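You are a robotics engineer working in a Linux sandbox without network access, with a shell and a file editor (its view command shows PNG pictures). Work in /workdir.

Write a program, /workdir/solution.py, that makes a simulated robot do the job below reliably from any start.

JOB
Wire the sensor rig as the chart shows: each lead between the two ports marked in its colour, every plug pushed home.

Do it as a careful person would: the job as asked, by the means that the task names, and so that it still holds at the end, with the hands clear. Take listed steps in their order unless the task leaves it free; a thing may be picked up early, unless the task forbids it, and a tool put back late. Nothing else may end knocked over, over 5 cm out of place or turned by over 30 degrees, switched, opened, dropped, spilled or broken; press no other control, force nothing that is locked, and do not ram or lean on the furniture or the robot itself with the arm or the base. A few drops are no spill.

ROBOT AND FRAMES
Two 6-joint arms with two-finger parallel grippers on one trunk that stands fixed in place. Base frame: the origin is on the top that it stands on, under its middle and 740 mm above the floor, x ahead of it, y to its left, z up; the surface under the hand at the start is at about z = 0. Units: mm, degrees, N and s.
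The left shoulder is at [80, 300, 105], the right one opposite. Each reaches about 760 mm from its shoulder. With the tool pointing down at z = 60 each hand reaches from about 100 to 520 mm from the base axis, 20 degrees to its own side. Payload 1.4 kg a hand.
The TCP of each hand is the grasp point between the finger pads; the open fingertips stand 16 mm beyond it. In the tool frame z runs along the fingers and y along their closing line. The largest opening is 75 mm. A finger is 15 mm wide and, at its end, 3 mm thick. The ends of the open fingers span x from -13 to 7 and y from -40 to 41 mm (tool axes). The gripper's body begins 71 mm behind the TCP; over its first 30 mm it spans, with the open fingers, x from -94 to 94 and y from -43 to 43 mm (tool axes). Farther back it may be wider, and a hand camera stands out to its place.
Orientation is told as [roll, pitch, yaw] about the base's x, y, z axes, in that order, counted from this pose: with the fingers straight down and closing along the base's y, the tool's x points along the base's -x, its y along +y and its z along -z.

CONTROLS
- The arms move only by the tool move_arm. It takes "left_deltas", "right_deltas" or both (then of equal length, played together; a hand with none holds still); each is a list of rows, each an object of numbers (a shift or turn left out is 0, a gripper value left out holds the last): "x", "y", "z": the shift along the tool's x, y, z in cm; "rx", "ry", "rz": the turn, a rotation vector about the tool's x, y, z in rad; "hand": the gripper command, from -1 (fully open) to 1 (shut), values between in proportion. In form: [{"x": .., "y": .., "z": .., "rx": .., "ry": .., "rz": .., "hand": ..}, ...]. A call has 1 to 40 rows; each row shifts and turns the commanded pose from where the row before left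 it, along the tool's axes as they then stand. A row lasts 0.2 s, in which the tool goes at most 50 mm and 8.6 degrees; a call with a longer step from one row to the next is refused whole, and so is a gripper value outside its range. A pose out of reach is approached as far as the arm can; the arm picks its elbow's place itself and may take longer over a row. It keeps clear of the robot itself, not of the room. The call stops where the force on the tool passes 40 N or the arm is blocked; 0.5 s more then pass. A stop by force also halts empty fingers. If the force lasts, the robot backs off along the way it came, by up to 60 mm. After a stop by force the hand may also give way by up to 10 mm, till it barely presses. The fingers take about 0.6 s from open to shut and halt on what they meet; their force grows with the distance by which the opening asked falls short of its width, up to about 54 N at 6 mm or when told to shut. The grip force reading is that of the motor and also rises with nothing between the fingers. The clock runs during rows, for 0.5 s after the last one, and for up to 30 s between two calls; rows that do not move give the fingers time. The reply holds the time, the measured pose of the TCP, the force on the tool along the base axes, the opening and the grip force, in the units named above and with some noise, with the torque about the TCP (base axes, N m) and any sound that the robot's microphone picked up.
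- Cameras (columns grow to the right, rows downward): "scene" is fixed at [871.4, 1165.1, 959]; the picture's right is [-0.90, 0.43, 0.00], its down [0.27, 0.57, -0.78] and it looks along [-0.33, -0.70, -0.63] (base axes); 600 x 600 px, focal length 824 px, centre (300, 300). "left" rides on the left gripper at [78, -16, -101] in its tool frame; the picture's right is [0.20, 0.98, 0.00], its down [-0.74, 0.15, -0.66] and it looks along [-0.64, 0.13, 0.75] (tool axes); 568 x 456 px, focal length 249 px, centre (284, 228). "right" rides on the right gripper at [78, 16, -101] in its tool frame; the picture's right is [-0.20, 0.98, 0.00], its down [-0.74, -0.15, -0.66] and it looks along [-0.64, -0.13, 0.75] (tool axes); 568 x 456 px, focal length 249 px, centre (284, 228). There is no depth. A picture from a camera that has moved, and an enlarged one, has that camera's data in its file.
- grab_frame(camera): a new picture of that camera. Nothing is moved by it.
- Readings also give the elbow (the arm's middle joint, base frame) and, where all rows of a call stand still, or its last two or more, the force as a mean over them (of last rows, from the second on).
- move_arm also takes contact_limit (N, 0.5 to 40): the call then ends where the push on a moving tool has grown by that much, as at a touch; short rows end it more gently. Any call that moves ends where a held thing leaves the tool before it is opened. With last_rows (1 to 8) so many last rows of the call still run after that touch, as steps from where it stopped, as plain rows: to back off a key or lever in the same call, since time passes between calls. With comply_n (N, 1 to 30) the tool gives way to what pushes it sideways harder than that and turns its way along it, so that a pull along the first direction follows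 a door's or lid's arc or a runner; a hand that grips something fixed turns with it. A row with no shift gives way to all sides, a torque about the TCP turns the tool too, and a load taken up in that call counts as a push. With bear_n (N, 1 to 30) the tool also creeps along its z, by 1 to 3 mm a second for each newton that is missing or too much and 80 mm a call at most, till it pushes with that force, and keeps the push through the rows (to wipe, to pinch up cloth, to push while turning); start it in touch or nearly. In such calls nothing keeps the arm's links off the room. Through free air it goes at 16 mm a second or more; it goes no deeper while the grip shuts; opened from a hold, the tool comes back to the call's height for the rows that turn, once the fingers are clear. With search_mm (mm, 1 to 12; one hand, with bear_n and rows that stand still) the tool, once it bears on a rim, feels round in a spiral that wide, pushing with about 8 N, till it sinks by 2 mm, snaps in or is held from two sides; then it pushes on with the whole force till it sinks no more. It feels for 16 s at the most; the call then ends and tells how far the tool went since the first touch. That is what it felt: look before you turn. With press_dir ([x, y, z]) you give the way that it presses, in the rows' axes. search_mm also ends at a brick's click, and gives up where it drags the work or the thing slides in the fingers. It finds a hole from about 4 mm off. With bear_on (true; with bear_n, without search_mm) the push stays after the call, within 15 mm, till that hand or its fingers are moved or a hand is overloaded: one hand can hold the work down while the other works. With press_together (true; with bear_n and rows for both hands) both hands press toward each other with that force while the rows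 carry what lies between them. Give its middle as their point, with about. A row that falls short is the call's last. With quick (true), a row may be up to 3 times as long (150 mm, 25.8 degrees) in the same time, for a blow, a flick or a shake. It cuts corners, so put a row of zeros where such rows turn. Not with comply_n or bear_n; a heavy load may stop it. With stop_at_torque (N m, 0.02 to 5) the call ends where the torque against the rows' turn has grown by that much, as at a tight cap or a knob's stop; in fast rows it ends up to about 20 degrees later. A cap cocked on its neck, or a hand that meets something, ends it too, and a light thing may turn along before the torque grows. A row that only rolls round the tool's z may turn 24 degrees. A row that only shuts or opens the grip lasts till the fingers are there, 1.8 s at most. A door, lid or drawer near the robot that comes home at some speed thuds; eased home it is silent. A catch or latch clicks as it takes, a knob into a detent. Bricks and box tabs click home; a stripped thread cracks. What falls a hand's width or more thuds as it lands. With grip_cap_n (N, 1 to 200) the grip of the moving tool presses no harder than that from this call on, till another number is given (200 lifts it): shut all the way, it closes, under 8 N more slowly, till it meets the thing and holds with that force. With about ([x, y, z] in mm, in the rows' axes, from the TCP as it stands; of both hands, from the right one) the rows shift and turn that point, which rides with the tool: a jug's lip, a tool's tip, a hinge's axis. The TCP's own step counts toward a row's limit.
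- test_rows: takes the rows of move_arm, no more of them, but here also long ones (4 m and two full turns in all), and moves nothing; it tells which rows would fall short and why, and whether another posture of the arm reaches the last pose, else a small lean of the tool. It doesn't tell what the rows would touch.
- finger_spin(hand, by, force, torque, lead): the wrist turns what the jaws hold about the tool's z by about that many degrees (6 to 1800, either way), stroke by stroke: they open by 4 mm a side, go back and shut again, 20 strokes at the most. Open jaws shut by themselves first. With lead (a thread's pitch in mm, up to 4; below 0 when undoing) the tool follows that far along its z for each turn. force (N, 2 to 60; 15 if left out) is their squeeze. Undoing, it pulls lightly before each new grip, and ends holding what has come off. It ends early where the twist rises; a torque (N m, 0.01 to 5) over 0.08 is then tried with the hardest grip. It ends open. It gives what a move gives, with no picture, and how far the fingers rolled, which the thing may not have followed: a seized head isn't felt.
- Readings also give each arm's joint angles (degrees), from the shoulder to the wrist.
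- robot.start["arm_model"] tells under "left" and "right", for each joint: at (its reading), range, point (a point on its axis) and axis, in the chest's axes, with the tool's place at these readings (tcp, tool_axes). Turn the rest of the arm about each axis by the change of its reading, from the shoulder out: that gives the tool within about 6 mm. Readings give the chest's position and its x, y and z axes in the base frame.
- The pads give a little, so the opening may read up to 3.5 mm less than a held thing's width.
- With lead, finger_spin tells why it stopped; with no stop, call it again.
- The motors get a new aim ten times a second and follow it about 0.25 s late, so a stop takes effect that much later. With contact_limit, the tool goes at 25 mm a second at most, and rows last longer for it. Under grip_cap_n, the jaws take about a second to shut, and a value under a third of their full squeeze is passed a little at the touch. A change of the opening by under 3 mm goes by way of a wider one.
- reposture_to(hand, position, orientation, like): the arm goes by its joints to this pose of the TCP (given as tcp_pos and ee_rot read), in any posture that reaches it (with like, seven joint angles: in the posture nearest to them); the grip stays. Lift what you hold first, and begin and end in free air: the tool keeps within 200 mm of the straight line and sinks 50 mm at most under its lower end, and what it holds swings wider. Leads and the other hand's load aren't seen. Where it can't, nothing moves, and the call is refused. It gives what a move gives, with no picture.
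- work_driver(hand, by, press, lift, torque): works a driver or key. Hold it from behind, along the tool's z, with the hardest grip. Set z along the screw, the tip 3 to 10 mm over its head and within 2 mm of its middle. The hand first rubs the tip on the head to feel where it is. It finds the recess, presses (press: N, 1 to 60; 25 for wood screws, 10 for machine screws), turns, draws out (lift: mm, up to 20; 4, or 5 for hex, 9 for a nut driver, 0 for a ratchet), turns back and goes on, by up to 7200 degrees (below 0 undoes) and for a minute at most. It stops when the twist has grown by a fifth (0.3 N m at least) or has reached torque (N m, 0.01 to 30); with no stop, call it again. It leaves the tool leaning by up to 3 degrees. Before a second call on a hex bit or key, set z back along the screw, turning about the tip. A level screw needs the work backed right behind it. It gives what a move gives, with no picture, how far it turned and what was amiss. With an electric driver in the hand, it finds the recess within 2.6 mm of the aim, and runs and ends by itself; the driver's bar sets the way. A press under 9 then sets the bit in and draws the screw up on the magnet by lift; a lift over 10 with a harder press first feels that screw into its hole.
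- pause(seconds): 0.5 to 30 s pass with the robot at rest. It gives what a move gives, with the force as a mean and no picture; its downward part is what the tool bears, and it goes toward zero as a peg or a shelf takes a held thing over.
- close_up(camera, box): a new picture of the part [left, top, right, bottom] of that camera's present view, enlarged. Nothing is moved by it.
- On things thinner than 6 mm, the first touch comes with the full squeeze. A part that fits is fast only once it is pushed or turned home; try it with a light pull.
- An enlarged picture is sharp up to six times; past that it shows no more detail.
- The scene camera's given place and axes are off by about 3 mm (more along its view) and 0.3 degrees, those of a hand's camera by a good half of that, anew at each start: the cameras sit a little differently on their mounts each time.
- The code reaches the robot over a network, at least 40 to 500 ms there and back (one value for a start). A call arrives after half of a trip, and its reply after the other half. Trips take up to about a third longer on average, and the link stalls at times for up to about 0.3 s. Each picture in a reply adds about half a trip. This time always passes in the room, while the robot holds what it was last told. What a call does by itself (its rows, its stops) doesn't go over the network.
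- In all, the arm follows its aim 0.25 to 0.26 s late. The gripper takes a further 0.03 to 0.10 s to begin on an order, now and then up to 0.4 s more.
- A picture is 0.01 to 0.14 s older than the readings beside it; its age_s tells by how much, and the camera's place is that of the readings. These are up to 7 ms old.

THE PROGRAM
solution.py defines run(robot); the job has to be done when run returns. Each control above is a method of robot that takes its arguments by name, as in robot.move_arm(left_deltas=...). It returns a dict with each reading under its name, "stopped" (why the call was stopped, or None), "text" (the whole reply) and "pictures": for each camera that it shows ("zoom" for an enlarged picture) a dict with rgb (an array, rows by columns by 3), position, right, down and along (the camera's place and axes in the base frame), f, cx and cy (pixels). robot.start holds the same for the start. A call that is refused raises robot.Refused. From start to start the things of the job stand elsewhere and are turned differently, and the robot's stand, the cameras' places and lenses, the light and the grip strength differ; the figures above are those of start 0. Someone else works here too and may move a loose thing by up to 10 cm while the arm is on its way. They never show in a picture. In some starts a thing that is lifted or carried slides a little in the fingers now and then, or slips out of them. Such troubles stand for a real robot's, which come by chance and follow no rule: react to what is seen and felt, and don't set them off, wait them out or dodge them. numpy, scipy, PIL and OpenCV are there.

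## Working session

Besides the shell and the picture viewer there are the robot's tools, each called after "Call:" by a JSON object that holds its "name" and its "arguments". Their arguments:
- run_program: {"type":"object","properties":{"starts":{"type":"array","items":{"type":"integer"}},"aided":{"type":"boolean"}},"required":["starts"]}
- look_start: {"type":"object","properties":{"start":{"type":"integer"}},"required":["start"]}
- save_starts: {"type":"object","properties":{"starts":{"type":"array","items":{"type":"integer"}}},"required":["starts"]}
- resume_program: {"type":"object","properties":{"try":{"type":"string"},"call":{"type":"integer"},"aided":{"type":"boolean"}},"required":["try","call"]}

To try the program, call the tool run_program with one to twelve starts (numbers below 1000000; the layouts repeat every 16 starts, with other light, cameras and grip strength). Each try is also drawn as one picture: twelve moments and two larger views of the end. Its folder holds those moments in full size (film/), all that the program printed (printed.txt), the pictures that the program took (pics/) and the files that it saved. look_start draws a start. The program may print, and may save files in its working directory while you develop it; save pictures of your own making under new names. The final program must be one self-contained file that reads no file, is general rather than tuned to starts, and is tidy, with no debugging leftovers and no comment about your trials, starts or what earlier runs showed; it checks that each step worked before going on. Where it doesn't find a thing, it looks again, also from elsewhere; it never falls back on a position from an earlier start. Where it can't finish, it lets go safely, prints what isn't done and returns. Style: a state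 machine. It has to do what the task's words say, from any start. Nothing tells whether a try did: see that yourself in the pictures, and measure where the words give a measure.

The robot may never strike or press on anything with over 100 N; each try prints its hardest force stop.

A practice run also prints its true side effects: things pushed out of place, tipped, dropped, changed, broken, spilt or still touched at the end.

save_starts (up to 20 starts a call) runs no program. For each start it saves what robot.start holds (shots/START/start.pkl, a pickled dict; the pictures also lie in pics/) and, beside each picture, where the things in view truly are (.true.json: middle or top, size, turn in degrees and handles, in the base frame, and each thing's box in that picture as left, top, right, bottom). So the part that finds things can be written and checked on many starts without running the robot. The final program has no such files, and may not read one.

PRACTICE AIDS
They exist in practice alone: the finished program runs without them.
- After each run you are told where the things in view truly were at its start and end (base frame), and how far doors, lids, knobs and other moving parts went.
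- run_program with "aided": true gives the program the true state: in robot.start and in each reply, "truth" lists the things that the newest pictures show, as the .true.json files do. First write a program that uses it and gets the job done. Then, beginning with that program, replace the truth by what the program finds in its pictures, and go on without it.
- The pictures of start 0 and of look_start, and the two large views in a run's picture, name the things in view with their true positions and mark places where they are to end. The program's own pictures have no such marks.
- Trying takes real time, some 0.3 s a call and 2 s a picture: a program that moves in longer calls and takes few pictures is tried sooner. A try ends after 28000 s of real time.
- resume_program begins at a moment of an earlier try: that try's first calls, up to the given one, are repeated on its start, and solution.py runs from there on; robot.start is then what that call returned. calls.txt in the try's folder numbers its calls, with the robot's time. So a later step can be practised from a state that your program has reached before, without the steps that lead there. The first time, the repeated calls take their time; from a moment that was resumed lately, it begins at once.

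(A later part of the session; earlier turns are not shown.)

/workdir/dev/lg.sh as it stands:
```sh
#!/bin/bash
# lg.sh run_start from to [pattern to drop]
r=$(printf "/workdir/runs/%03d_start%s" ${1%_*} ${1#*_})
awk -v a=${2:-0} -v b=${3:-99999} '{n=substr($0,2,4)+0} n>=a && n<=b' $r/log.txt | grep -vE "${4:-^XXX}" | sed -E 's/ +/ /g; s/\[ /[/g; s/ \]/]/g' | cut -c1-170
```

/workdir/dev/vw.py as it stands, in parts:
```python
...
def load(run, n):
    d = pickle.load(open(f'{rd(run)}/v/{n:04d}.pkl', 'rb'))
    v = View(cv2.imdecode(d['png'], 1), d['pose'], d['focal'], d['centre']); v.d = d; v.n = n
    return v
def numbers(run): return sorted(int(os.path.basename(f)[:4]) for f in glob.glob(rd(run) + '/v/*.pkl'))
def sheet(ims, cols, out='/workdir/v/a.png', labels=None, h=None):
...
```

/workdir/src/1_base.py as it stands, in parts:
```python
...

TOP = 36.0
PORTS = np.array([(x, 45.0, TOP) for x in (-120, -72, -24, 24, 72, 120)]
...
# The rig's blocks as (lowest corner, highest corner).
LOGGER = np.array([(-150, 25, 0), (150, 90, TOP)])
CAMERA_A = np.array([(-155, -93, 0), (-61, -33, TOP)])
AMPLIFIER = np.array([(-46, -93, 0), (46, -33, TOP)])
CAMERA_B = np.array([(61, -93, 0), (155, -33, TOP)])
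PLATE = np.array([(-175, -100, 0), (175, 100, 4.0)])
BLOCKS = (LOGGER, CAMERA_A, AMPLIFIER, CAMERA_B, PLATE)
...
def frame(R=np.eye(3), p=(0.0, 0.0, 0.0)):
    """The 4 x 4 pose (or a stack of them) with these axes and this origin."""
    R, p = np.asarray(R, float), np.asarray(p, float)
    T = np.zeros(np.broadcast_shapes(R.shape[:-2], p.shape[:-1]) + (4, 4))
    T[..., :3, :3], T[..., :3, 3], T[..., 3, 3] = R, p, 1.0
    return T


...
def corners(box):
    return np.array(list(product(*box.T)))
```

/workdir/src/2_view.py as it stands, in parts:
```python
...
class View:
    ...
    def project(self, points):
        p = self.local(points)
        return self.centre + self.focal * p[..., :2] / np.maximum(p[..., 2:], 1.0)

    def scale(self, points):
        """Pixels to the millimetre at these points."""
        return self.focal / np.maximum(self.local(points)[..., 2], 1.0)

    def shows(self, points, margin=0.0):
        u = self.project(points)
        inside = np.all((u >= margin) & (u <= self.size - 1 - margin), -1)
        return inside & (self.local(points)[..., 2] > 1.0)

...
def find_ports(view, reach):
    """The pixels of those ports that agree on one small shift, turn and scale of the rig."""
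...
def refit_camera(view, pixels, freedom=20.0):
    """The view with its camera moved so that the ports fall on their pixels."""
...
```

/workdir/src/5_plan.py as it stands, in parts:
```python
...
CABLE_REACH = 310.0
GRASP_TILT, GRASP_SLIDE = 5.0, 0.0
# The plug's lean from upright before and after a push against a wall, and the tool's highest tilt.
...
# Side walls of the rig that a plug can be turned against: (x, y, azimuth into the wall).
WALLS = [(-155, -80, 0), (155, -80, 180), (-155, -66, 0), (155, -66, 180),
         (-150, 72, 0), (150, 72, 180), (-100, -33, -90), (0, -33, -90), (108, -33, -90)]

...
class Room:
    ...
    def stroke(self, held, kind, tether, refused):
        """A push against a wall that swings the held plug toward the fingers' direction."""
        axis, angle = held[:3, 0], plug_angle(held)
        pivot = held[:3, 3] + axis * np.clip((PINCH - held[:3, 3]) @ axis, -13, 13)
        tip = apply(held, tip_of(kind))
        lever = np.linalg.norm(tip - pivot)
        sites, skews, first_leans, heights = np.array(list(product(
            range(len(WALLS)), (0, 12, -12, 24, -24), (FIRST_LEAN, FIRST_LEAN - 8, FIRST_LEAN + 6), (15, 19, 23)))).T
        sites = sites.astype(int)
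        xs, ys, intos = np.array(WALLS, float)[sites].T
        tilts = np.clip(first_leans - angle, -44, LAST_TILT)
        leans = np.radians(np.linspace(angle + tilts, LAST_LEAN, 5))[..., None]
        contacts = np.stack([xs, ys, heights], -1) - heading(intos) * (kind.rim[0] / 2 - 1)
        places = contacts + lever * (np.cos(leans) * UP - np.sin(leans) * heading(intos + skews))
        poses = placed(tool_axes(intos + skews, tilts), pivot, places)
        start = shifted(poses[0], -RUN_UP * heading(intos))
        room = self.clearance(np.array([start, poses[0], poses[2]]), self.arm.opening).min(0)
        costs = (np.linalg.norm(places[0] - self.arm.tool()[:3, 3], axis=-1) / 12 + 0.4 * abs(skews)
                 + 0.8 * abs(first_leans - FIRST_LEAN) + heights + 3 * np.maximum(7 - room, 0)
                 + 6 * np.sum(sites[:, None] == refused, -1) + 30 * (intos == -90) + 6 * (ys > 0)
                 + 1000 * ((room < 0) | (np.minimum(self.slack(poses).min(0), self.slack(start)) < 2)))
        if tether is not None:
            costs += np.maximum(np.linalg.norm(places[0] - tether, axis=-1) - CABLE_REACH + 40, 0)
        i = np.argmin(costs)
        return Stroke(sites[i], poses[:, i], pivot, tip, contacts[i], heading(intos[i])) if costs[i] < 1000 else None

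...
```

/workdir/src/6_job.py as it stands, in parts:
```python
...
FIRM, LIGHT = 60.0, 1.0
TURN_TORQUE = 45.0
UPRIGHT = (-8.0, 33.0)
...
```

```bash
cd /workdir; dev/lg.sh 26_0 26 110 'learn|ports|spots|  grasp|grip'
```

```text
[26 55.5] move [-201. -195. 51.] az 27 el 4 roll 0 err [2.2 -0.2 -4.7] 0.5deg o 15.90 tip [-180.3 -185.7 34.2]
[27 55.5] held v27 q 1.00 phi 85>85.0 c [-3.4 -0.2 12.9] tip [20.5 -0.2 15.] o 15.90 (0.7s) T dz -1.2 dxy [4. 1.] tilt 89.7/90
[27 55.5] STATE turn blue 6
[27 55.5] stroke ((-155, -80, 0), np.float64(23.0), 25, '[-165.4 -80.2 47.1] az 0 el -35 roll 0') (0.1s)
[28 59.7] move [-175.4 -80.3 47.1] az -0 el -35 roll 0 err [0.3 -0.1 1.2] 0.5deg o 15.90 tip [-166.7 -80.1 24.3]
[30 64.6] move [-153.7 -80.3 54.8] az -0 el -35 roll 0 err [-3.4 -1.2 -1.3] 0.6deg LEAN o 16.60 tip [-149.1 -81.3 29.4]
[32 67.7] move [-165.4 -80.3 59.8] az -0 el -35 roll 0 err [-0.4 0. 0.4] 0.5deg o 16.10 tip [-166.2 -80. 29.7]
[33 67.7] held v33 q 1.00 phi 61>79.1 c [-4.7 0.1 14.3] tip [18.9 0.1 18.8] o 16.10 (0.7s) T dz -5.2 dxy [-0. -2.] tilt 43.7/47
[33 67.7] STATE turn blue 6
[33 67.7] stroke ((-155, -66, 0), np.float64(23.0), 24, '[-164.6 -65.9 48.6] az 0 el -29 roll 0') (0.1s)
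[34 70.4] move [-174.6 -65.9 48.6] az -0 el -29 roll 0 err [1.8 -0.7 -0.1] 0.1deg o 16.10 tip [-165.4 -66.8 22.9]
[36 75.0] move [-153.2 -66. 56.1] az -0 el -29 roll 0 err [-4.4 -0.2 -1.2] 0.6deg LEAN o 16.60 tip [-150.5 -66.3 29.3]
[38 77.5] move [-164.6 -66. 61.1] az -0 el -29 roll 0 err [0.2 1. 1.1] 0.5deg o 15.90 tip [-164.3 -65.1 30.9]
[39 77.5] held v39 q 1.00 phi 57>73.0 c [-9.2 1. 18.6] tip [13.7 1. 25.6] o 15.90 (0.6s) T dz -7.1 dxy [-7. -2.] tilt 43.4/48
[39 77.5] STATE turn blue 6
[39 77.5] stroke ((-155, -66, 0), np.float64(23.0), 21, '[-159.9 -65. 52.] az 0 el -23 roll 0') (0.1s)
[40 79.8] move [-169.9 -65.1 51.9] az -0 el -23 roll 0 err [2.2 -0.9 0.6] 0.1deg o 15.90 tip [-165.1 -67. 23.6]
[42 84.8] move [-149.8 -65.1 58.6] az -0 el -23 roll 0 err [-4.9 -0.2 -0.8] 0.6deg LEAN o 16.60 tip [-152.3 -66.2 28.8]
[44 87.7] move [-159.9 -65.1 63.6] az -0 el -23 roll 0 err [0.5 -0.6 0.3] 0.2deg o 15.80 tip [-161.8 -66.8 30.6]
[45 87.7] held v45 q 1.00 phi 55>59.8 c [-8.5 0.6 15.4] tip [12.2 0.6 27.4] o 15.80 (0.6s) T dz -5.5 dxy [-2. -3.] tilt 36.9/41
[45 87.7] STATE turn blue 6
[45 87.7] stroke ((-155, -66, 0), np.float64(23.0), 22, '[-164.6 -65.4 52.1] az 0 el -10 roll 0') (0.1s)
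[46 90.4] move [-174.6 -65.5 52.1] az -0 el -10 roll 0 err [2.5 -0.1 0.7] 0.2deg o 15.80 tip [-164.8 -66.2 23.7]
[47 91.4] move [-174.6 -65.5 52.1] az -0 el -10 roll 0 err [0.6 -0.3 0.4] 0.3deg o 15.80 tip [-166.7 -66.4 23.4]
[49 96.6] move [-154.1 -65.5 59.1] az -0 el -10 roll 0 err [-4.2 -1.7 -1.9] 0.5deg LEAN o 16.90 tip [-151.1 -67.8 28.]
[51 99.1] move [-164.6 -65.5 64.1] az -0 el -10 roll 0 err [-0.6 0.5 -1.1] 0.3deg o 15.80 tip [-164.3 -65.7 28.6]
[52 99.1] held v52 q 1.00 phi 38>57.2 c [-8.7 0.5 14.9] tip [11.5 0.5 27.9] o 15.80 (0.7s) T dz -4.9 dxy [-0. -1.] tilt 47.3/50
[52 99.1] STATE turn blue 6
[52 99.1] stroke ((-155, -80, 0), np.float64(23.0), 22, '[-165.2 -79.5 52.1] az 0 el -7 roll 0') (0.1s)
[53 101.7] move [-175.1 -79.5 52.1] az -0 el -7 roll 0 err [-0.2 -0.9 0.3] 0.3deg o 15.80 tip [-167.3 -81. 23.4]
[55 106.9] move [-154.6 -79.5 59.] az -0 el -7 roll 0 err [-3.6 -1.7 -3.2] 0.1deg LEAN o 16.60 tip [-150.3 -81.8 26.7]
[57 109.5] move [-165.1 -79.5 64.] az -0 el -7 roll 0 err [-1.2 -1. 0.1] 0.4deg o 15.80 tip [-165.5 -81.2 29.5]
[58 109.5] held v58 q 1.00 phi 34>55.4 c [-8.8 0.5 14.6] tip [10.9 0.5 28.2] o 15.80 (0.7s) T dz -5.0 dxy [-1. -2.] tilt 47.9/49
[58 109.5] STATE turn blue 6
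[58 109.5] stroke ((-155, -80, 0), np.float64(23.0), 22, '[-165.5 -79.5 52.1] az 0 el -5 roll 0') (0.1s)
[59 111.9] move [-175.5 -79.5 52.1] az -0 el -5 roll 0 err [-0.5 -0.7 -0.1] 0.3deg o 15.80 tip [-167.8 -80.9 22.9]
[61 118.7] move [-155. -79.5 59.] az -0 el -5 roll 0 err [-3.2 -1.7 -3.9] 0.3deg LEAN o 16.90 tip [-150. -81.9 26.]
[63 121.7] move [-165.5 -79.5 64.] az -0 el -5 roll 0 err [-1.6 0.9 -0.1] 0.6deg o 15.70 tip [-166.4 -79.3 29.1]
[64 121.7] held v64 q 1.00 phi 31>53.2 c [-9.1 0.5 14.5] tip [10.2 0.5 28.8] o 15.70 (0.7s) T dz -4.3 dxy [-1. -3.] tilt 47.6/49
[64 121.7] STATE turn blue 6
[64 121.7] stroke ((-155, -66, 0), np.float64(23.0), 22, '[-165.8 -65.5 52.4] az 0 el -3 roll 0') (0.1s)
[65 124.4] move [-175.8 -65.5 52.3] az -0 el -3 roll 0 err [-1.2 -3.1 -0.1] 0.3deg o 15.70 tip [-168.5 -69.3 22.9]
[66 125.5] move [-175.8 -65.5 52.3] az -0 el -3 roll 0 err [-0.3 0.1 1.3] 0.3deg o 15.70 tip [-167.6 -66. 24.2]
[68 129.9] move [-155.3 -65.5 59.2] az -0 el -3 roll 0 err [-2.6 0.7 -3.7] 0.4deg LEAN o 16.80 tip [-149.4 -65.6 26.2]
[70 132.9] move [-165.8 -65.5 64.2] az -0 el -3 roll 0 err [-0.6 1.7 0.7] 0.6deg o 15.70 tip [-166. -64.6 29.7]
[71 132.9] held v71 q 0.96 phi 27>51.5 c [-9.4 0.5 14.4] tip [9.4 0.5 29.4] o 15.70 (0.7s) T dz -4.8 dxy [-0. -2.] tilt 47.9/48
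[71 132.9] STATE turn blue 6
[71 132.9] stroke ((-155, -66, 0), np.float64(23.0), 22, '[-165.9 -65.5 52.6] az 0 el -2 roll 0') (0.1s)
[72 135.3] move [-175.8 -65.5 52.6] az -0 el -2 roll 0 err [1. 2. 1.2] 0.4deg o 15.70 tip [-166.4 -64.2 24.1]
[73 136.4] move [-175.8 -65.5 52.6] az -0 el -2 roll 0 err [-0.4 0.7 0.1] 0.5deg o 15.70 tip [-167.8 -65.6 23.]
[75 141.4] move [-155.5 -65.5 59.5] az -0 el -2 roll 0 err [-3.1 -0.8 -4.5] 0.4deg LEAN o 16.70 tip [-149.8 -67.1 25.4]
[77 143.9] move [-165.8 -65.5 64.5] az -0 el -2 roll 0 err [-1.4 0.8 -0.] 0.6deg o 16.10 tip [-166.4 -65.3 29.1]
[78 143.9] held v78 q 0.92 phi 27>51.0 c [-9.5 0.5 14.5] tip [9.1 0.5 29.6] o 16.10 (0.7s) T dz -4.7 dxy [0. -2.] tilt 49.0/49
[78 143.9] STATE turn blue 6
[78 143.9] stroke ((-155, -80, 0), np.float64(23.0), 22, '[-165.9 -79.5 52.8] az 0 el -1 roll 0') (0.1s)
[79 146.6] move [-175.8 -79.5 52.8] az -0 el -1 roll 0 err [-1. 0.4 0.8] 0.4deg o 16.10 tip [-168.4 -79.7 23.8]
[81 152.4] move [-155.4 -79.5 59.7] az -0 el -1 roll 0 err [-3.1 -0.8 -1.9] 0.3deg LEAN o 16.70 tip [-150.1 -80.9 27.9]
[83 154.9] move [-165.8 -79.5 64.7] az -0 el -1 roll 0 err [-1.5 -1.1 -0.4] 0.4deg o 15.70 tip [-166. -81.3 28.9]
[84 154.9] held v84 q 1.00 phi 27>50.9 c [-9.6 0.5 14.5] tip [9. 0.5 29.6] o 15.70 (0.6s) T dz -4.6 dxy [-0. -3.] tilt 49.6/49
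[84 154.9] STATE turn blue 6
[84 154.9] stroke ((-155, -80, 0), np.float64(23.0), 22, '[-165.8 -79.5 52.8] az 0 el -1 roll 0') (0.1s)
[85 157.2] move [-175.8 -79.6 52.7] az -0 el -1 roll 0 err [-0.5 -1.6 -0.7] 0.6deg o 15.70 tip [-167.8 -82. 22.3]
[87 162.3] move [-155.5 -79.6 59.6] az -0 el -1 roll 0 err [-3.2 -0.8 -4.7] 0.2deg LEAN o 16.70 tip [-150. -81. 25.2]
[89 164.8] move [-165.8 -79.6 64.6] az -0 el -1 roll 0 err [-1.2 0.6 -1.9] 0.6deg o 15.80 tip [-166. -79.5 27.3]
[90 164.8] held v90 q 1.00 phi 27>50.7 c [-9.7 0.6 14.6] tip [8.9 0.6 29.8] o 15.80 (0.7s) T dz -5.3 dxy [0. -2.] tilt 49.3/49
[90 164.8] STATE turn blue 6
[90 164.8] stroke ((-155, -66, 0), np.float64(23.0), 22, '[-165.8 -65.4 52.9] az 0 el -1 roll 0') (0.1s)
[91 167.4] move [-175.7 -65.5 52.9] az -0 el -1 roll 0 err [-1.3 -1.3 -1.] 0.4deg o 15.80 tip [-168.6 -67.4 22.]
[93 172.3] move [-155.4 -65.5 59.8] az -0 el -1 roll 0 err [-3.3 -1.5 -4.9] 0.2deg LEAN o 16.80 tip [-150.1 -67.6 24.9]
[95 174.9] move [-165.7 -65.5 64.8] az -0 el -1 roll 0 err [-1.3 0.5 -1.1] 0.4deg o 16.00 tip [-165.7 -65.7 28.2]
[96 174.9] held v96 q 0.96 phi 27>50.5 c [-9.7 0.6 14.6] tip [8.8 0.6 29.9] o 16.00 (0.6s) T dz -4.6 dxy [0. -3.] tilt 49.6/49
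[96 174.9] STATE turn blue 6
[96 174.9] stroke ((155, -66, 180), np.float64(23.0), 22, '[165.8 -66.6 52.9] az 180 el -0 roll 0') (0.1s)
[97 182.7] move [175.7 -66.6 52.9] az 180 el -0 roll -0 err [0.8 -0.9 2.] 0.4deg o 16.00 tip [168. -66.7 25.]
[99 187.6] move [155.4 -66.6 59.8] az 180 el -0 roll -0 err [2.2 -2.1 -1.] 0.9deg LEAN o 17.00 tip [149.4 -68.4 28.8]
[101 190.4] move [165.7 -66.6 64.8] az 180 el -0 roll -0 err [2.3 -2.3 0.1] 0.7deg o 15.90 tip [167.7 -68.3 29.1]
[102 190.4] held v102 q 1.00 phi 25>42.1 c [-11.9 0.8 16.3] tip [4.2 0.8 34.1] o 15.90 (0.6s) T dz -4.8 dxy [0. 1.] tilt 40.9/42
[102 190.4] STATE turn blue 6
[102 190.4] stroke ((155, -80, 180), np.float64(23.0), 23, '[161.4 -80.8 57.1] az 180 el 0 roll 0') (0.1s)
[103 192.8] move [171.4 -80.7 57.1] az 180 el 0 roll -0 err [1.4 -1.7 0.2] 0.4deg o 15.90 tip [168.8 -81.9 23.1]
[105 197.1] move [152.8 -80.8 61.9] az 180 el 0 roll -0 err [2.3 -2. -1.3] 0.3deg LEAN o 16.90 tip [151.1 -82.1 26.5]
[107 199.9] move [161.4 -80.8 66.9] az 180 el 0 roll -0 err [1.1 -1. -0.6] 0.7deg o 15.80 tip [164.9 -81. 28.3]
[108 199.9] held v108 q 1.00 phi 23>35.6 c [-12.3 0.5 15.2] tip [1.7 0.5 34.7] o 15.80 (0.6s) T dz -3.3 dxy [-0. 1.] tilt 35.0/36
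[108 199.9] STATE put_aside blue 6
[108 199.9] laydown [198.9 -144.6 33.7] az -109 el 25 roll 0 (0.1s)
[109 204.8] move [198.9 -144.7 48.7] az -109 el 25 roll -0 err [0.5 -1.1 1.1] 0.4deg o 15.80 tip [193.5 -160.7 19.]
[110 206.1] move [198.9 -144.7 33.7] az -109 el 25 roll -0 err [0.2 -0.9 1.7] 0.3deg o 15.80 tip [193.2 -160.6 4.6]
```

```bash
cd /workdir; for s in 1 5; do dev/lg.sh 26_$s 20 999 'learn|ports|spots|  grasp|grip|move|loose|STATE turn' | sed -E 's/np.float64//; s/\(0\.[0-9]s\)//; s/ roll -?[0-9]+//; s/ tip \[[^]]*\]//; s/ q 1.00//' | head -64; done
```

```text
[22 45.3] chart {'purple': [0, 10], 'yellow': [1, 7], 'red': [2, 8], 'blue': [3, 6], 'green': [4, 9], 'orange': [5, 11]} [68.7 231.6 138.] az 3 el -0
[22 45.3] STATE choose None None
[22 45.3] STATE search blue 3
[26 50.1] STATE pick blue 6
[33 60.9] held v33 phi 95>99.2 c [1.3 -0.3 13.4] o 15.90  T dz -2.3 dxy [-16. 6.] tilt 95.6/91
[33 60.9] stroke ((-155, -80, 0), (23.0), 29, '[-168.5 -80.3 47.2] az 0 el -44') 
[39 72.0] held v39 phi 61>69.1 c [-3.8 0.8 19.2] o 16.00  T dz -4.9 dxy [-21. 4.] tilt 25.2/26
[39 72.0] stroke ((-155, -80, 0), (23.0), 27, '[-165.7 -79.2 55.3] az 0 el -19') 
[46 82.4] held v46 phi 45>51.7 c [-3.7 -0.1 16.5] o 16.20  T dz -4.4 dxy [-16. 5.] tilt 32.3/32
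[46 82.4] stroke ((-155, -80, 0), (19.0), 28, '[-171.5 -80.1 50.8] az 0 el -2') 
[52 91.2] held v52 phi 21>39.7 c [-7.1 0.2 18.5] o 15.90  T dz -4.4 dxy [-17. 4.] tilt 37.8/37
[52 91.2] stroke ((-155, -66, 0), (19.0), 28, '[-165.5 -65.8 56.] az 0 el 0') 
[58 100.1] held v58 phi 17>30.3 c [-10. 0.6 20.6] o 15.70  T dz -5.7 dxy [-19. 4.] tilt 30.0/29
[58 100.1] STATE insert blue 6
[60 103.7] held v60 phi 30>30.4 c [-9.9 0.4 20.4] o 15.70  T dz -5.5 dxy [-19. 6.] tilt 0.4/1
[60 103.7] port [([0.0, -0.2], 0.87)]
[67 113.6] heard snap
[68 114.9] STATE release blue 6
[70 117.3] STATE choose blue 6
[71 117.3] STATE search blue 3
[73 117.3] STATE pick blue 3
[80 129.5] held v80 phi 85>89.7 c [-2.5 -0.2 12.7] o 15.90  T dz -3.0 dxy [-14. 4.] tilt 95.8/90
[80 129.5] stroke ((-150, 72, 0), (23.0), 26, '[-160.6 71.8 46.6] az 0 el -40') 
[86 141.4] held v86 phi 61>64.5 c [-4.8 0.6 15.1] o 15.80  T dz -5.1 dxy [-21. 5.] tilt 24.3/29
[86 141.4] stroke ((-150, 72, 0), (15.0), 25, '[-162.2 72.6 43.8] az 0 el -15') 
[94 152.8] held v94 phi 41>41.8 c [-6.9 0.5 15.2] o 16.00  T dz -3.5 dxy [-22. 7.] tilt 27.0/35
[94 152.8] stroke ((-155, -66, 0), (23.0), 25, '[-166.4 -65.5 56.1] az 0 el 0') 
[100 163.3] held v100 phi 17>33.8 c [-9.4 0.4 15.6] o 16.00  T dz -5.2 dxy [-17. 5.] tilt 33.4/33
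[100 163.3] stroke ((-155, -80, 0), (23.0), 25, '[-161.2 -79.6 58.5] az 0 el 0') 
[106 172.8] held v106 phi 18>30.1 c [-10.7 0.5 16.5] o 15.80  T dz -6.2 dxy [-18. 5.] tilt 29.8/29
[106 172.8] STATE insert blue 3
[108 176.7] held v108 q 0.92 phi 30>29.7 c [-10.1 0.5 15.8] o 15.80  T dz -5.5 dxy [-18. 8.] tilt 1.0/1
[108 176.7] port [([2.4, 0.8], 0.86)]
[114 185.2] heard snap
[115 186.2] STATE release blue 3
[117 188.6] STATE choose blue 3
[118 188.6] STATE search yellow 1
[121 188.6] STATE pick yellow 7
[128 199.6] held v128 phi 95>91.3 c [-0.2 -0.3 10.4] o 9.40  T dz 0.1 dxy [-18. 8.] tilt 90.4/90
[128 199.6] stroke ((-150, 72, 0), (15.0), 33, '[-166.9 71.7 41.4] az 0 el -41') 
[134 210.9] held v134 phi 64>59.4 c [-4. 1. 14.1] o 9.90  T dz -5.6 dxy [-22. 5.] tilt 18.0/30
[134 210.9] stroke ((-155, -66, 0), (15.0), 31, '[-172.6 -65. 46.9] az 0 el -9') 
[141 221.8] held v141 phi 37>37.0 c [-1. -0.1 10.] o 9.50  T dz -3.8 dxy [-16. 5.] tilt 27.4/32
[141 221.8] stroke ((-155, -66, 0), (15.0), 30, '[-173.2 -66.1 48.1] az 0 el 0') 
[148 231.7] held v148 phi 22>32.0 c [-0. -0.4 7.8] o 9.60  T dz -1.1 dxy [-14. 5.] tilt 31.1/35
[148 231.7] STATE insert yellow 7
[150 235.1] held v150 q 0.95 phi 32>32.5 c [-0.2 -0.5 7.8] o 9.60  T dz -3.0 dxy [-13. 7.] tilt 1.1/4
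[150 235.1] port []
[160 247.0] held v160 q 0.74 phi 33>32.4 c [-0.4 -0.5 8.2] o 9.60  T dz -3.6 dxy [-14. 6.] tilt 0.6/3
[160 247.0] port []
[170 258.9] held v170 q 0.77 phi 32>35.0 c [-0.9 -0.4 8.9] o 9.60  T dz -3.6 dxy [-15. 7.] tilt 1.9/3
[170 258.9] port []
[182 275.6] held v182 q 0.68 phi 35>36.0 c [-0.9 -0.4 8.7] o 9.60  T dz -4.3 dxy [-14. 7.] tilt 1.2/2
[182 275.6] port []
[191 286.8] held v191 q 0.95 phi 36>33.1 c [-0.6 -0.4 8.3] o 9.60  T dz -4.6 dxy [-13. 7.] tilt 3.1/0
[191 286.8] port []
[201 298.8] held v201 q 0.67 phi 33>32.7 c [-0.4 -0.5 8.] o 9.60  T dz -3.9 dxy [-14. 7.] tilt 0.7/3
[201 298.8] port []
[211 310.8] held v211 q 0.67 phi 33>33.3 c [-0.7 -0.4 8.6] o 9.60  T dz -4.0 dxy [-13. 7.] tilt 0.2/3
[211 310.8] port []
[219 320.9] held v219 q 0.67 phi 33>35.9 c [-0.7 -0.5 8.4] o 9.60  T dz -4.1 dxy [-14. 7.] tilt 2.2/3
[219 320.9] port []
[225 330.5] STATE lay_down yellow 7
[20 40.3] STATE pick blue 6
[27 51.9] held v27 phi 85>88.1 c [-0.8 0.4 16.1] o 15.60  T dz -3.7 dxy [-8. 0.] tilt 93.3/90
[27 51.9] stroke ((-155, -80, 0), (19.0), 27, '[-165.1 -79.6 46.6] az 0 el -38') 
[33 62.8] held v33 phi 61>70.1 c [-5.3 1.5 21.6] o 15.60  T dz -5.8 dxy [-14. 1.] tilt 31.8/34
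[33 62.8] stroke ((-155, -80, 0), (23.0), 26, '[-163.3 -78.5 56.9] az 0 el -20') 
[39 72.4] held v39 phi 36>44.6 c [-8.5 1.3 22.7] o 15.60  T dz -7.4 dxy [-12. 1.] tilt 23.9/21
[39 72.4] stroke ((-155, -80, 0), (19.0), 29, '[-165.6 -78.7 58.8] az 0 el 0') 
[42 79.5] STOPPED stopped in row 9 (left hand): the held thing left the tool; the commanded pose is now the measured one
[42 79.5] STATE back_off blue 6
[45 82.6] STATE lost blue 6
[46 83.7] STATE search blue 6
[49 86.5] STATE pick blue 6
[58 101.3] STATE search blue 6
[61 103.7] STATE pick blue 6
[72 122.2] STATE search blue 6
[75 124.6] STATE pick blue 6
[86 141.5] held v86 phi 70>68.1 c [1.6 0.7 14.] o 15.90  T dz -6.1 dxy [-8. 1.] tilt 87.4/87
[86 141.5] stroke ((-155, -80, 0), (15.0), 30, '[-172.8 -79.3 44.2] az 0 el -18') 
[92 151.6] held v92 phi 42>48.2 c [-0.9 0.9 17.2] o 15.80  T dz -5.9 dxy [-11. 1.] tilt 29.7/31
[92 151.6] stroke ((-155, -80, 0), (15.0), 30, '[-174.3 -79.1 48.2] az 0 el 0') 
[98 161.3] held v98 phi 24>37.0 c [-3.7 0.8 18.1] o 15.80  T dz -5.9 dxy [-10. 1.] tilt 36.4/35
[98 161.3] stroke ((-155, -66, 0), (19.0), 30, '[-168. -65.2 56.3] az 0 el 0') 
[105 170.7] held v105 phi 21>30.8 c [-5.5 0.9 19.3] o 16.10  T dz -7.2 dxy [-11. 1.] tilt 30.3/29
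[105 170.7] STATE insert blue 6
[107 174.5] held v107 phi 31>30.8 c [-5.6 1. 19.5] o 16.10  T dz -5.2 dxy [-12. 3.] tilt 0.5/1
[107 174.5] port [([-0.0, -0.2], 0.91)]
[118 189.5] held v118 phi 31>30.7 c [-5.6 0.9 19.4] o 16.10  T dz -5.5 dxy [-12. 2.] tilt 0.3/1
[118 189.5] port [([-0.3, -0.0], 0.9)]
[125 199.2] heard snap
[126 200.6] STATE release blue 6
[128 203.0] STATE choose blue 6
[129 203.0] STATE search blue 3
[131 203.0] STATE pick blue 3
[138 214.8] held v138 phi 85>87.3 c [-0.8 0.3 14.] o 15.70  T dz -3.4 dxy [-8. 1.] tilt 92.8/90
[138 214.8] stroke ((-150, 72, 0), (19.0), 27, '[-161.5 72.3 45.] az 0 el -37') 
[145 229.3] held v145 phi 62>86.8 c [-5.6 1. 20.4] o 15.90  T dz -5.0 dxy [-16. 1.] tilt 49.2/39
[145 229.3] stroke ((-150, 72, 0), (23.0), 23, '[-154. 73. 51.4] az 0 el -37') 
[151 239.1] held v151 phi 49>40.3 c [-6.3 0.9 20.5] o 15.70  T dz -4.5 dxy [-11. 3.] tilt 3.6/13
[151 239.1] stroke ((-155, -66, 0), (19.0), 30, '[-166.5 -65.1 57.8] az 0 el 0') 
[157 249.9] held v157 phi 23>39.1 c [-8.4 0.7 20.3] o 15.70  T dz -5.3 dxy [-10. 2.] tilt 38.7/37
[157 249.9] stroke ((-155, -80, 0), (19.0), 28, '[-164. -79.3 57.9] az 0 el 0') 
[160 255.0] STOPPED stopped in row 4 (left hand): the held thing left the tool; the commanded pose is now the measured one
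[160 255.0] STATE back_off blue 3
[163 258.1] STATE lost blue 3
[164 259.2] STATE search blue 3
[167 261.9] STATE pick blue 3
[176 275.6] held v176 phi 85>87.9 c [-1.1 0.6 14.] o 15.90  T dz -3.9 dxy [-7. 1.] tilt 92.4/90
[176 275.6] stroke ((-155, -80, 0), (23.0), 27, '[-168.1 -84.2 47.7] az 24 el -32') 
[184 287.9] held v184 phi 56>65.0 c [-2.8 0.5 15.2] o 16.00  T dz -4.0 dxy [-9. 2.] tilt 32.4/37
[184 287.9] stroke ((-155, -80, 0), (15.0), 27, '[-169. -79.5 44.4] az 0 el -15') 
[190 297.9] held v190 phi 38>53.2 c [-4.5 0.4 15.2] o 15.80  T dz -4.2 dxy [-9. 2.] tilt 37.5/38
[190 297.9] stroke ((-155, -80, 0), (23.0), 26, '[-170.3 -79.6 53.4] az 0 el -3') 
[197 308.2] held v197 phi 26>44.1 c [-6.9 0.6 16.7] o 15.70  T dz -4.7 dxy [-9. 1.] tilt 40.3/39
[197 308.2] stroke ((-155, -66, 0), (23.0), 26, '[-167. -65.4 57.] az 0 el 0') 
[203 317.6] held v203 phi 20>34.3 c [-9.4 0.7 18.2] o 15.90  T dz -5.9 dxy [-11. 1.] tilt 34.0/33
```

```bash
cd /workdir/dev; cat > t_o.py <<'EOF'
from vw import *
ims=[]
for run,n in [('26_0',11),('26_0',13),('26_1',108),('26_1',150)]:
    v=load(run,n); k=2 if n<20 else 1; im=cv2.resize(v.rgb,None,fx=k,fy=k,interpolation=cv2.INTER_CUBIC); im=(255*(im/255.)**0.7).astype(np.uint8)
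    for B in BLOCKS:
        for c in corners(B):
            if v.shows(c): cv2.circle(im,tuple(((v.project(c)*k+(k-1)/2)*16).astype(int)),40,(255,255,0) if c[2]>10 else (255,0,255),1,cv2.LINE_AA,4)
    if n<20:
        u=(v.project([-100,-30,20])*k).astype(int); x0,y0=np.clip(u-[284,228],0,[568,456]); im=im[y0:y0+456,x0:x0+568]
    ims.append(im)
sheet(ims,2)
EOF
python3 t_o.py; grep -h "truly, at the end" -r ../runs/020_start3/*.txt | head -1 | cut -c1-600;  grep -n "STATE release" -B6 ../runs/020_start3/log.txt | cut -c1-200 | head -30
```

```text
64-[  39   60.0]     move [ 27.6 -48.9  77.4] az -165 el -19 roll -0 err [-0.3 -0.1  1.3] 0.3deg  o 12.70 tip [ 23.9 -49.8  32.4]
65-[  40   61.4]     move [ 27.6 -48.9  74.8] az -165 el -19 roll -0 err [-1.  -0.6 -3.7] 0.6deg LEAN o 12.70 tip [ 23.3 -50.5  24.8]
66-[  41   63.0]     move [ 27.6 -48.9  67.2] az -165 el -19 roll -0 err [-1.7 -0.5 -4. ] 0.6deg LEAN o 12.70 tip [ 22.6 -50.5  16.9]
67-[  42   64.6]   heard snap
68-[  42   64.6]     move [ 27.6 -48.9  59.3] az -165 el -19 roll -0 err [-0.8 -0.5 -6.3] 0.6deg LEAN o 12.70 tip [ 23.4 -50.4   6.7]
69-[  43   65.5]     move [ 27.6 -48.9  53. ] az -165 el -19 roll -0 err [-0.2 -0.   0.8] 0.2deg  o 12.70 tip [ 24.1 -49.6   7.5]
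70:[  43   65.5] STATE release green 9
--
164-[ 106  146.5]     move [65.7 42.5 82.2] az -158 el -32 roll -0 err [-1.4 -0.9 -4.4] 0.8deg LEAN o 12.80 tip [71.3 44.5 25.8]
165-[ 107  148.2]     move [65.7 42.5 73.6] az -158 el -32 roll -0 err [-2.2 -1.2 -4. ] 1.2deg LEAN o 12.80 tip [70.  44.1 17.7]
166-[ 108  149.8]     move [65.7 42.5 65.5] az -158 el -32 roll -0 err [-1.8 -1.8 -2.6] 1.1deg LEAN o 12.80 tip [70.5 43.6 11. ]
167-[ 109  151.4]   heard snap
168-[ 109  151.4]     move [65.7 42.5 58.8] az -158 el -32 roll -0 err [-2.1 -3.7 -4.2] 1.4deg LEAN o 12.80 tip [70.3 41.2  2.7]
169-[ 110  152.8]     move [65.7 42.5 57.8] az -158 el -32 roll -0 err [-0.7 -1.4  0.6] 0.1deg  o 12.80 tip [72.5 44.6  6.7]
170:[ 110  152.8] STATE release green 4
```

View /workdir/v/a.png

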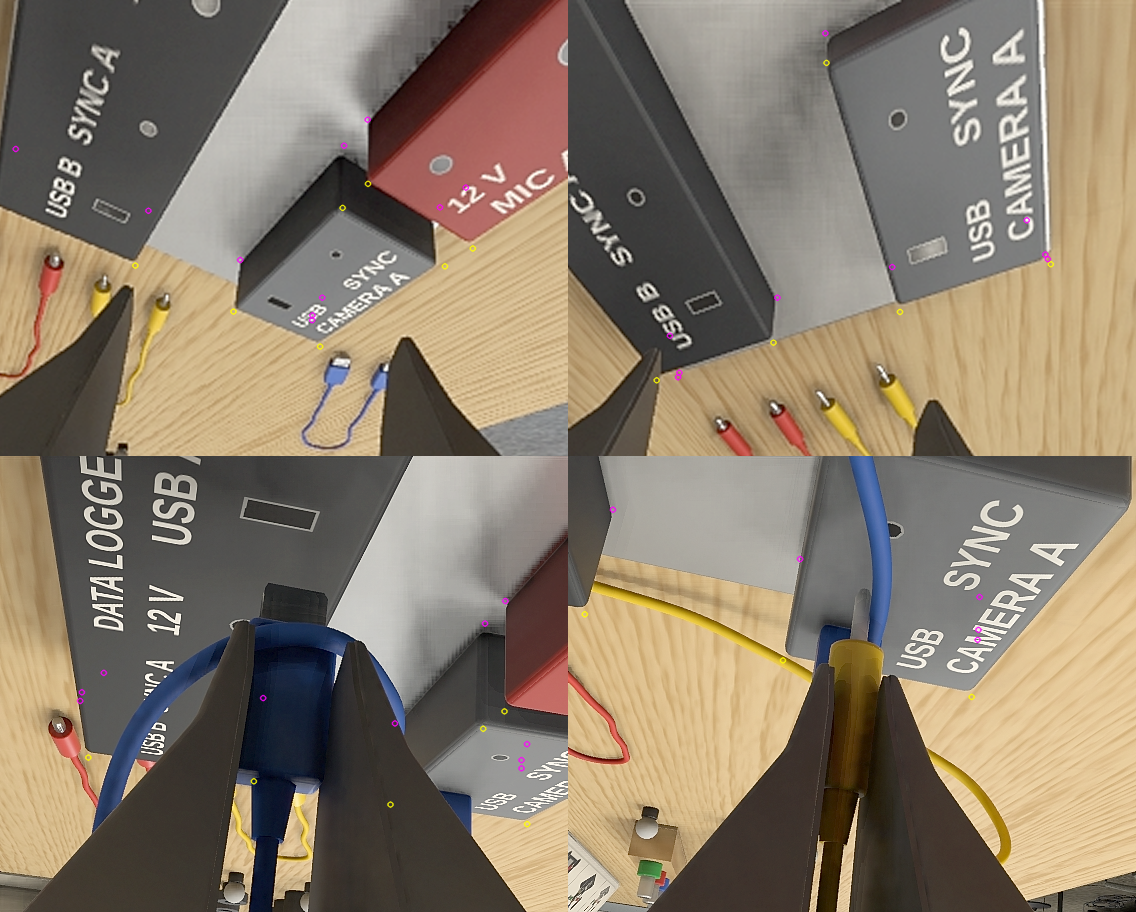

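```bash
cd /workdir/dev; cat > t_o.py <<'EOF'
from vw import *
acc=[];
for run in ('26_0','26_1','26_2','26_5'):
    for n in numbers(run)[1:9]:
        v=load(run,n)
        if v.d['cam']!='left': continue
        px=find_ports(v,4.0)
        if len(px)<7: continue
        acc.append(refit_camera(v,px))
print(len(acc))
def flat(z,sel=None):
    ims=[]
    for v in acc:
        im,grid=v.flat(frame(p=(0,0,z)),(180,115),0.3); im=im.astype(np.float32); ok=v.shows(grid,2)&(v.scale(grid)>1.0); im[~ok]=np.nan; ims.append(im)
    M=np.nanmedian(ims,0); M=np.nan_to_num(M).astype(np.uint8)[::-1].copy(); M=(255*(M/255.)**0.7).astype(np.uint8)
    for x in range(-170,171,10):
        for y in range(-110,111,10): cv2.circle(M,(int(round((x+180)/.3)),int(round((115-y)/.3))),2 if x%50==0 and y%50==0 else 1,(255,255,0) if x%50==0 or y%50==0 else (255,0,255),-1)
    return M
import warnings; warnings.simplefilter('ignore')
cv2.imwrite('/workdir/v/a.png',flat(TOP)[...,::-1]); cv2.imwrite('/workdir/v/b.png',flat(0)[...,::-1])
EOF
python3 t_o.py
```

```text
10
```

View /workdir/v/a.png

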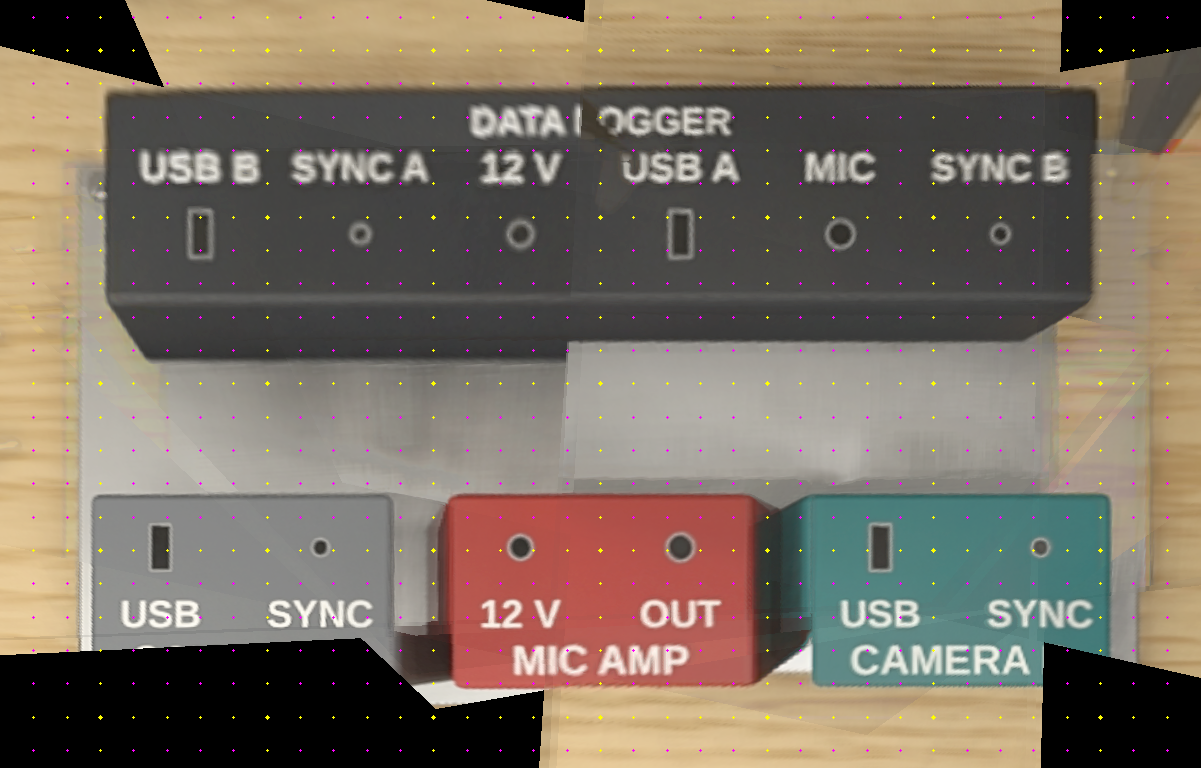

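View /workdir/v/b.png

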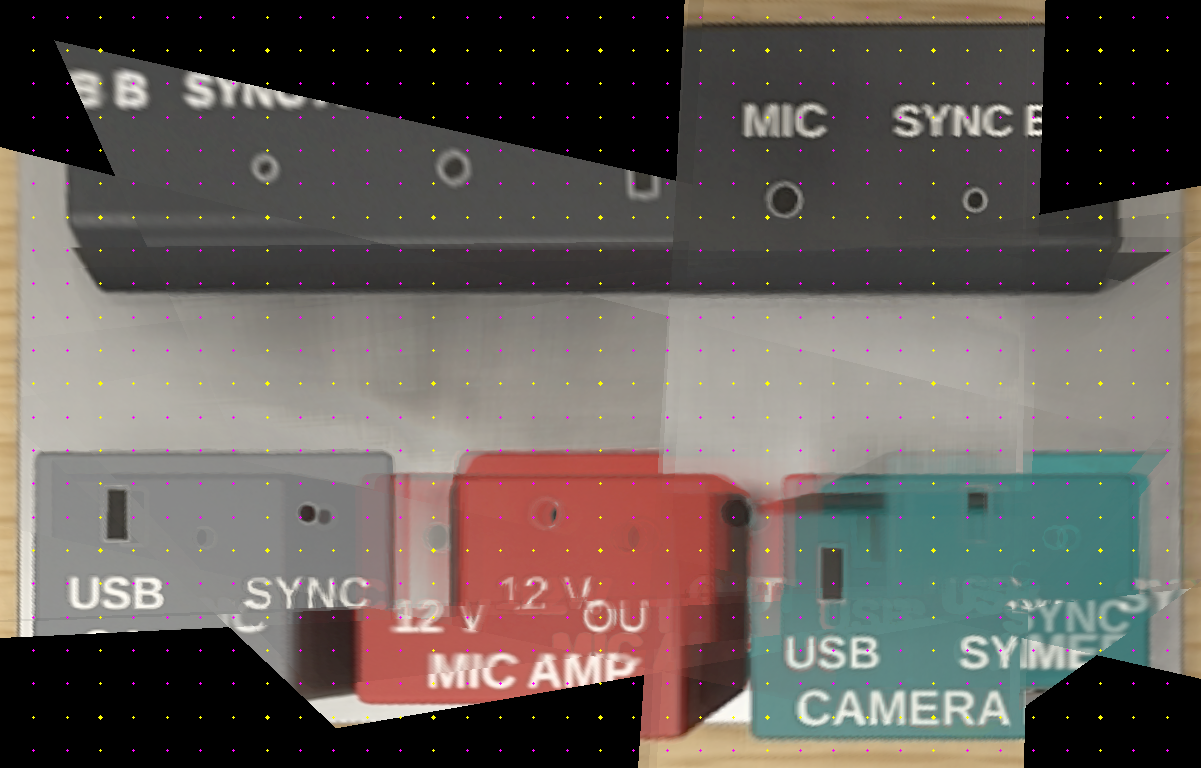

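```bash
cd /workdir; python3 - <<'EOF'
p='src/1_base.py'; s=open(p).read()
s=s.replace("TOP = 36.0","TOP = 40.0")
s=s.replace("[(-150, 25, 0), (150, 90, TOP)]","[(-149, 25, 0), (149, 89, TOP)]").replace("[(-155, -93, 0), (-61, -33, TOP)]","[(-153, -91, 0), (-63, -33, TOP)]")
s=s.replace("[(-46, -93, 0), (46, -33, TOP)]","[(-45, -91, 0), (45, -33, TOP)]").replace("[(61, -93, 0), (155, -33, TOP)]","[(63, -91, 0), (153, -33, TOP)]").replace("(175, 100, 4.0)","(175, 100, 8.0)")
open(p,'w').write(s)
p='src/5_plan.py'; s=open(p).read()
s=s.replace("""[(-155, -80, 0), (155, -80, 180), (-155, -66, 0), (155, -66, 180),
         (-150, 72, 0), (150, 72, 180), (-100, -33, -90)""","""[(-153, -78, 0), (153, -78, 180), (-153, -66, 0), (153, -66, 180),
         (-149, 72, 0), (149, 72, 180), (-108, -33, -90)""")
s=s.replace("(15, 19, 23)","(18, 22, 26)").replace("GRASP_TILT, GRASP_SLIDE = 5.0, 0.0","GRASP_TILT, GRASP_SLIDE = 5.0, -6.0")
open(p,'w').write(s)
p='src/6_job.py'; s=open(p).read()
s=s.replace("TURN_TORQUE = 45.0","TURN_TORQUE = 65.0")
open(p,'w').write(s)
EOF
dev/lg.sh 26_1 148 182 'learn|ports|spots|  grasp|grip' | sed -E 's/ roll -?[0-9]+//; s/ o [0-9.]+//'; cd dev; python3 vw.py 4 300 26_1:150-219
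```

```text
[148 231.7] held v148 q 1.00 phi 22>32.0 c [-0. -0.4 7.8] tip [15.3 -0.4 32.4] (0.6s) T dz -1.1 dxy [-14. 5.] tilt 31.1/35
[148 231.7] STATE insert yellow 7
[149 235.1] move [-79.9 -49.4 81.5] az -0 el -32 err [-1.3 3.6 3.6] 1.2deg tip [-85.5 -44.6 49.6]
[150 235.1] held v150 q 0.95 phi 32>32.5 c [-0.2 -0.5 7.8] tip [15.4 -0.5 32.3] (0.6s) T dz -3.0 dxy [-13. 7.] tilt 1.1/4
[150 235.1] port []
[151 237.0] move [-79.6 -49.4 75.4] az -0 el -33 err [-0.6 3. 2.2] 1.1deg tip [-84.6 -45.3 42.2]
[152 237.9] move [-79.6 -49.4 75.4] az -0 el -33 err [-0.3 1.8 -0.6] 0.9deg tip [-84.3 -46.6 39.3]
[153 238.8] move [-79.6 -49.4 75.4] az -0 el -33 err [-0.5 1. -0.7] 0.9deg tip [-84.5 -47.4 39.2]
[154 239.6] move [-79.6 -49.4 75.4] az -0 el -33 err [-0.4 1. 0.4] 1.1deg tip [-84.5 -47.3 40.3]
[155 241.1] move [-79.6 -49.4 66.4] az -0 el -33 err [-0.4 0.3 4.8] 1.2deg tip [-84.5 -48. 35.8]
[156 242.8] move [-79.6 -49.4 66.4] az -0 el -33 err [0.4 0.3 4.4] 1.3deg LEAN tip [-83.8 -47.9 35.4]
[157 244.6] move [-79.6 -49.4 66.4] az -0 el -33 err [1.1 -0.3 3.6] 1.1deg LEAN tip [-82.9 -48.6 34.5]
[158 245.9] move [-79.6 -49.4 69.8] az -0 el -33 err [-1.7 0.5 3.6] 1.6deg tip [-86.1 -47.7 38.1]
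[159 247.0] move [-79.6 -49.4 81.4] az -0 el -33 err [-0.5 -0.8 -0.3] 0.7deg tip [-84.6 -49.4 45.6]
[160 247.0] held v160 q 0.74 phi 33>32.4 c [-0.4 -0.5 8.2] tip [15.1 -0.5 32.7] (0.6s) T dz -3.6 dxy [-14. 6.] tilt 0.6/3
[160 247.0] port []
[161 248.8] move [-79.3 -49.4 75.6] az -0 el -32 err [-0.9 -0.5 2.1] 0.8deg tip [-85.1 -49. 42.]
[162 249.7] move [-79.3 -49.4 75.6] az -0 el -32 err [0.5 0.2 0.9] 0.9deg tip [-83.8 -48.3 40.8]
[163 250.6] move [-79.3 -49.4 75.6] az -0 el -32 err [-0.6 -1. 0.7] 0.9deg tip [-84.9 -49.4 40.6]
[164 251.4] move [-79.3 -49.4 75.6] az -0 el -32 err [-0.1 -0.7 0.2] 0.8deg tip [-84.3 -49.2 40.2]
[165 252.9] move [-79.3 -49.4 66.6] az -0 el -32 err [-1.2 0.3 4.6] 1.3deg tip [-85.7 -48. 35.5]
[166 254.7] move [-79.3 -49.4 66.6] az -0 el -32 err [-0.6 -0.2 4.2] 1.3deg LEAN tip [-85.1 -48.5 35.2]
[167 256.5] move [-79.3 -49.4 66.6] az -0 el -32 err [0.5 -0.3 3.4] 1.2deg LEAN tip [-84.1 -48.8 34.3]
[168 257.8] move [-79.3 -49.4 70.] az -0 el -32 err [-1.5 -0.1 1.3] 1.6deg tip [-86.3 -48.5 35.7]
[169 258.9] move [-79.3 -49.4 81.6] az -0 el -32 err [0.3 -1.8 -3.6] 0.7deg tip [-84.2 -50.7 42.4]
[170 258.9] held v170 q 0.77 phi 32>35.0 c [-0.9 -0.4 8.9] tip [15.7 -0.4 32.6] (0.6s) T dz -3.6 dxy [-15. 7.] tilt 1.9/3
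[170 258.9] port []
[171 260.8] move [-76.2 -49.4 75.6] az -0 el -35 err [-0. -0.2 -1.4] 0.9deg tip [-82.2 -48.7 38.6]
[172 261.9] move [-76.2 -49.4 75.6] az -0 el -35 err [0.2 -0.3 -1.6] 0.8deg tip [-82. -48.8 38.3]
[173 262.7] move [-76.2 -49.4 75.6] az -0 el -35 err [0.1 -0.5 -1.1] 0.8deg tip [-82. -49. 38.8]
[174 263.6] move [-76.2 -49.4 75.6] az -0 el -35 err [0.2 -0.7 -0.8] 0.7deg tip [-82. -49.2 39.1]
[175 265.1] move [-76.2 -49.4 66.6] az -0 el -35 err [-1.1 0.3 5.2] 1.3deg tip [-83.5 -48. 36.2]
[176 266.8] move [-76.2 -49.4 66.6] az -0 el -35 err [0.7 0.3 -0.7] 0.9deg LEAN tip [-81.2 -48.2 30.2]
[177 268.9] move [-76.2 -49.4 61.9] az -0 el -35 err [1.5 -0.2 -1.8] 0.6deg LEAN tip [-80.3 -48.9 24.3]
[178 270.8] move [-76.2 -49.4 57.6] az -0 el -35 err [2.5 -2.1 0.3] 0.5deg LEAN tip [-79.3 -51. 22.2]
[179 272.6] move [-76.2 -49.4 57.6] az -0 el -35 err [3.9 -4.7 -3.9] 1.1deg LEAN tip [-77.6 -54. 18.]
[180 274.3] move [-76.2 -49.4 57.6] az -0 el -35 err [0. 0.1 4.5] 1.3deg tip [-82.5 -48.3 26.5]
[181 275.6] move [-78.2 -49.4 81.6] az -0 el -35 err [2.7 -0.6 -1.5] 0.7deg tip [-81.2 -49.2 44.4]
[182 275.6] held v182 q 0.68 phi 35>36.0 c [-0.9 -0.4 8.7] tip [16.1 -0.4 32.2] (0.7s) T dz -4.3 dxy [-14. 7.] tilt 1.2/2
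[182 275.6] port []
```

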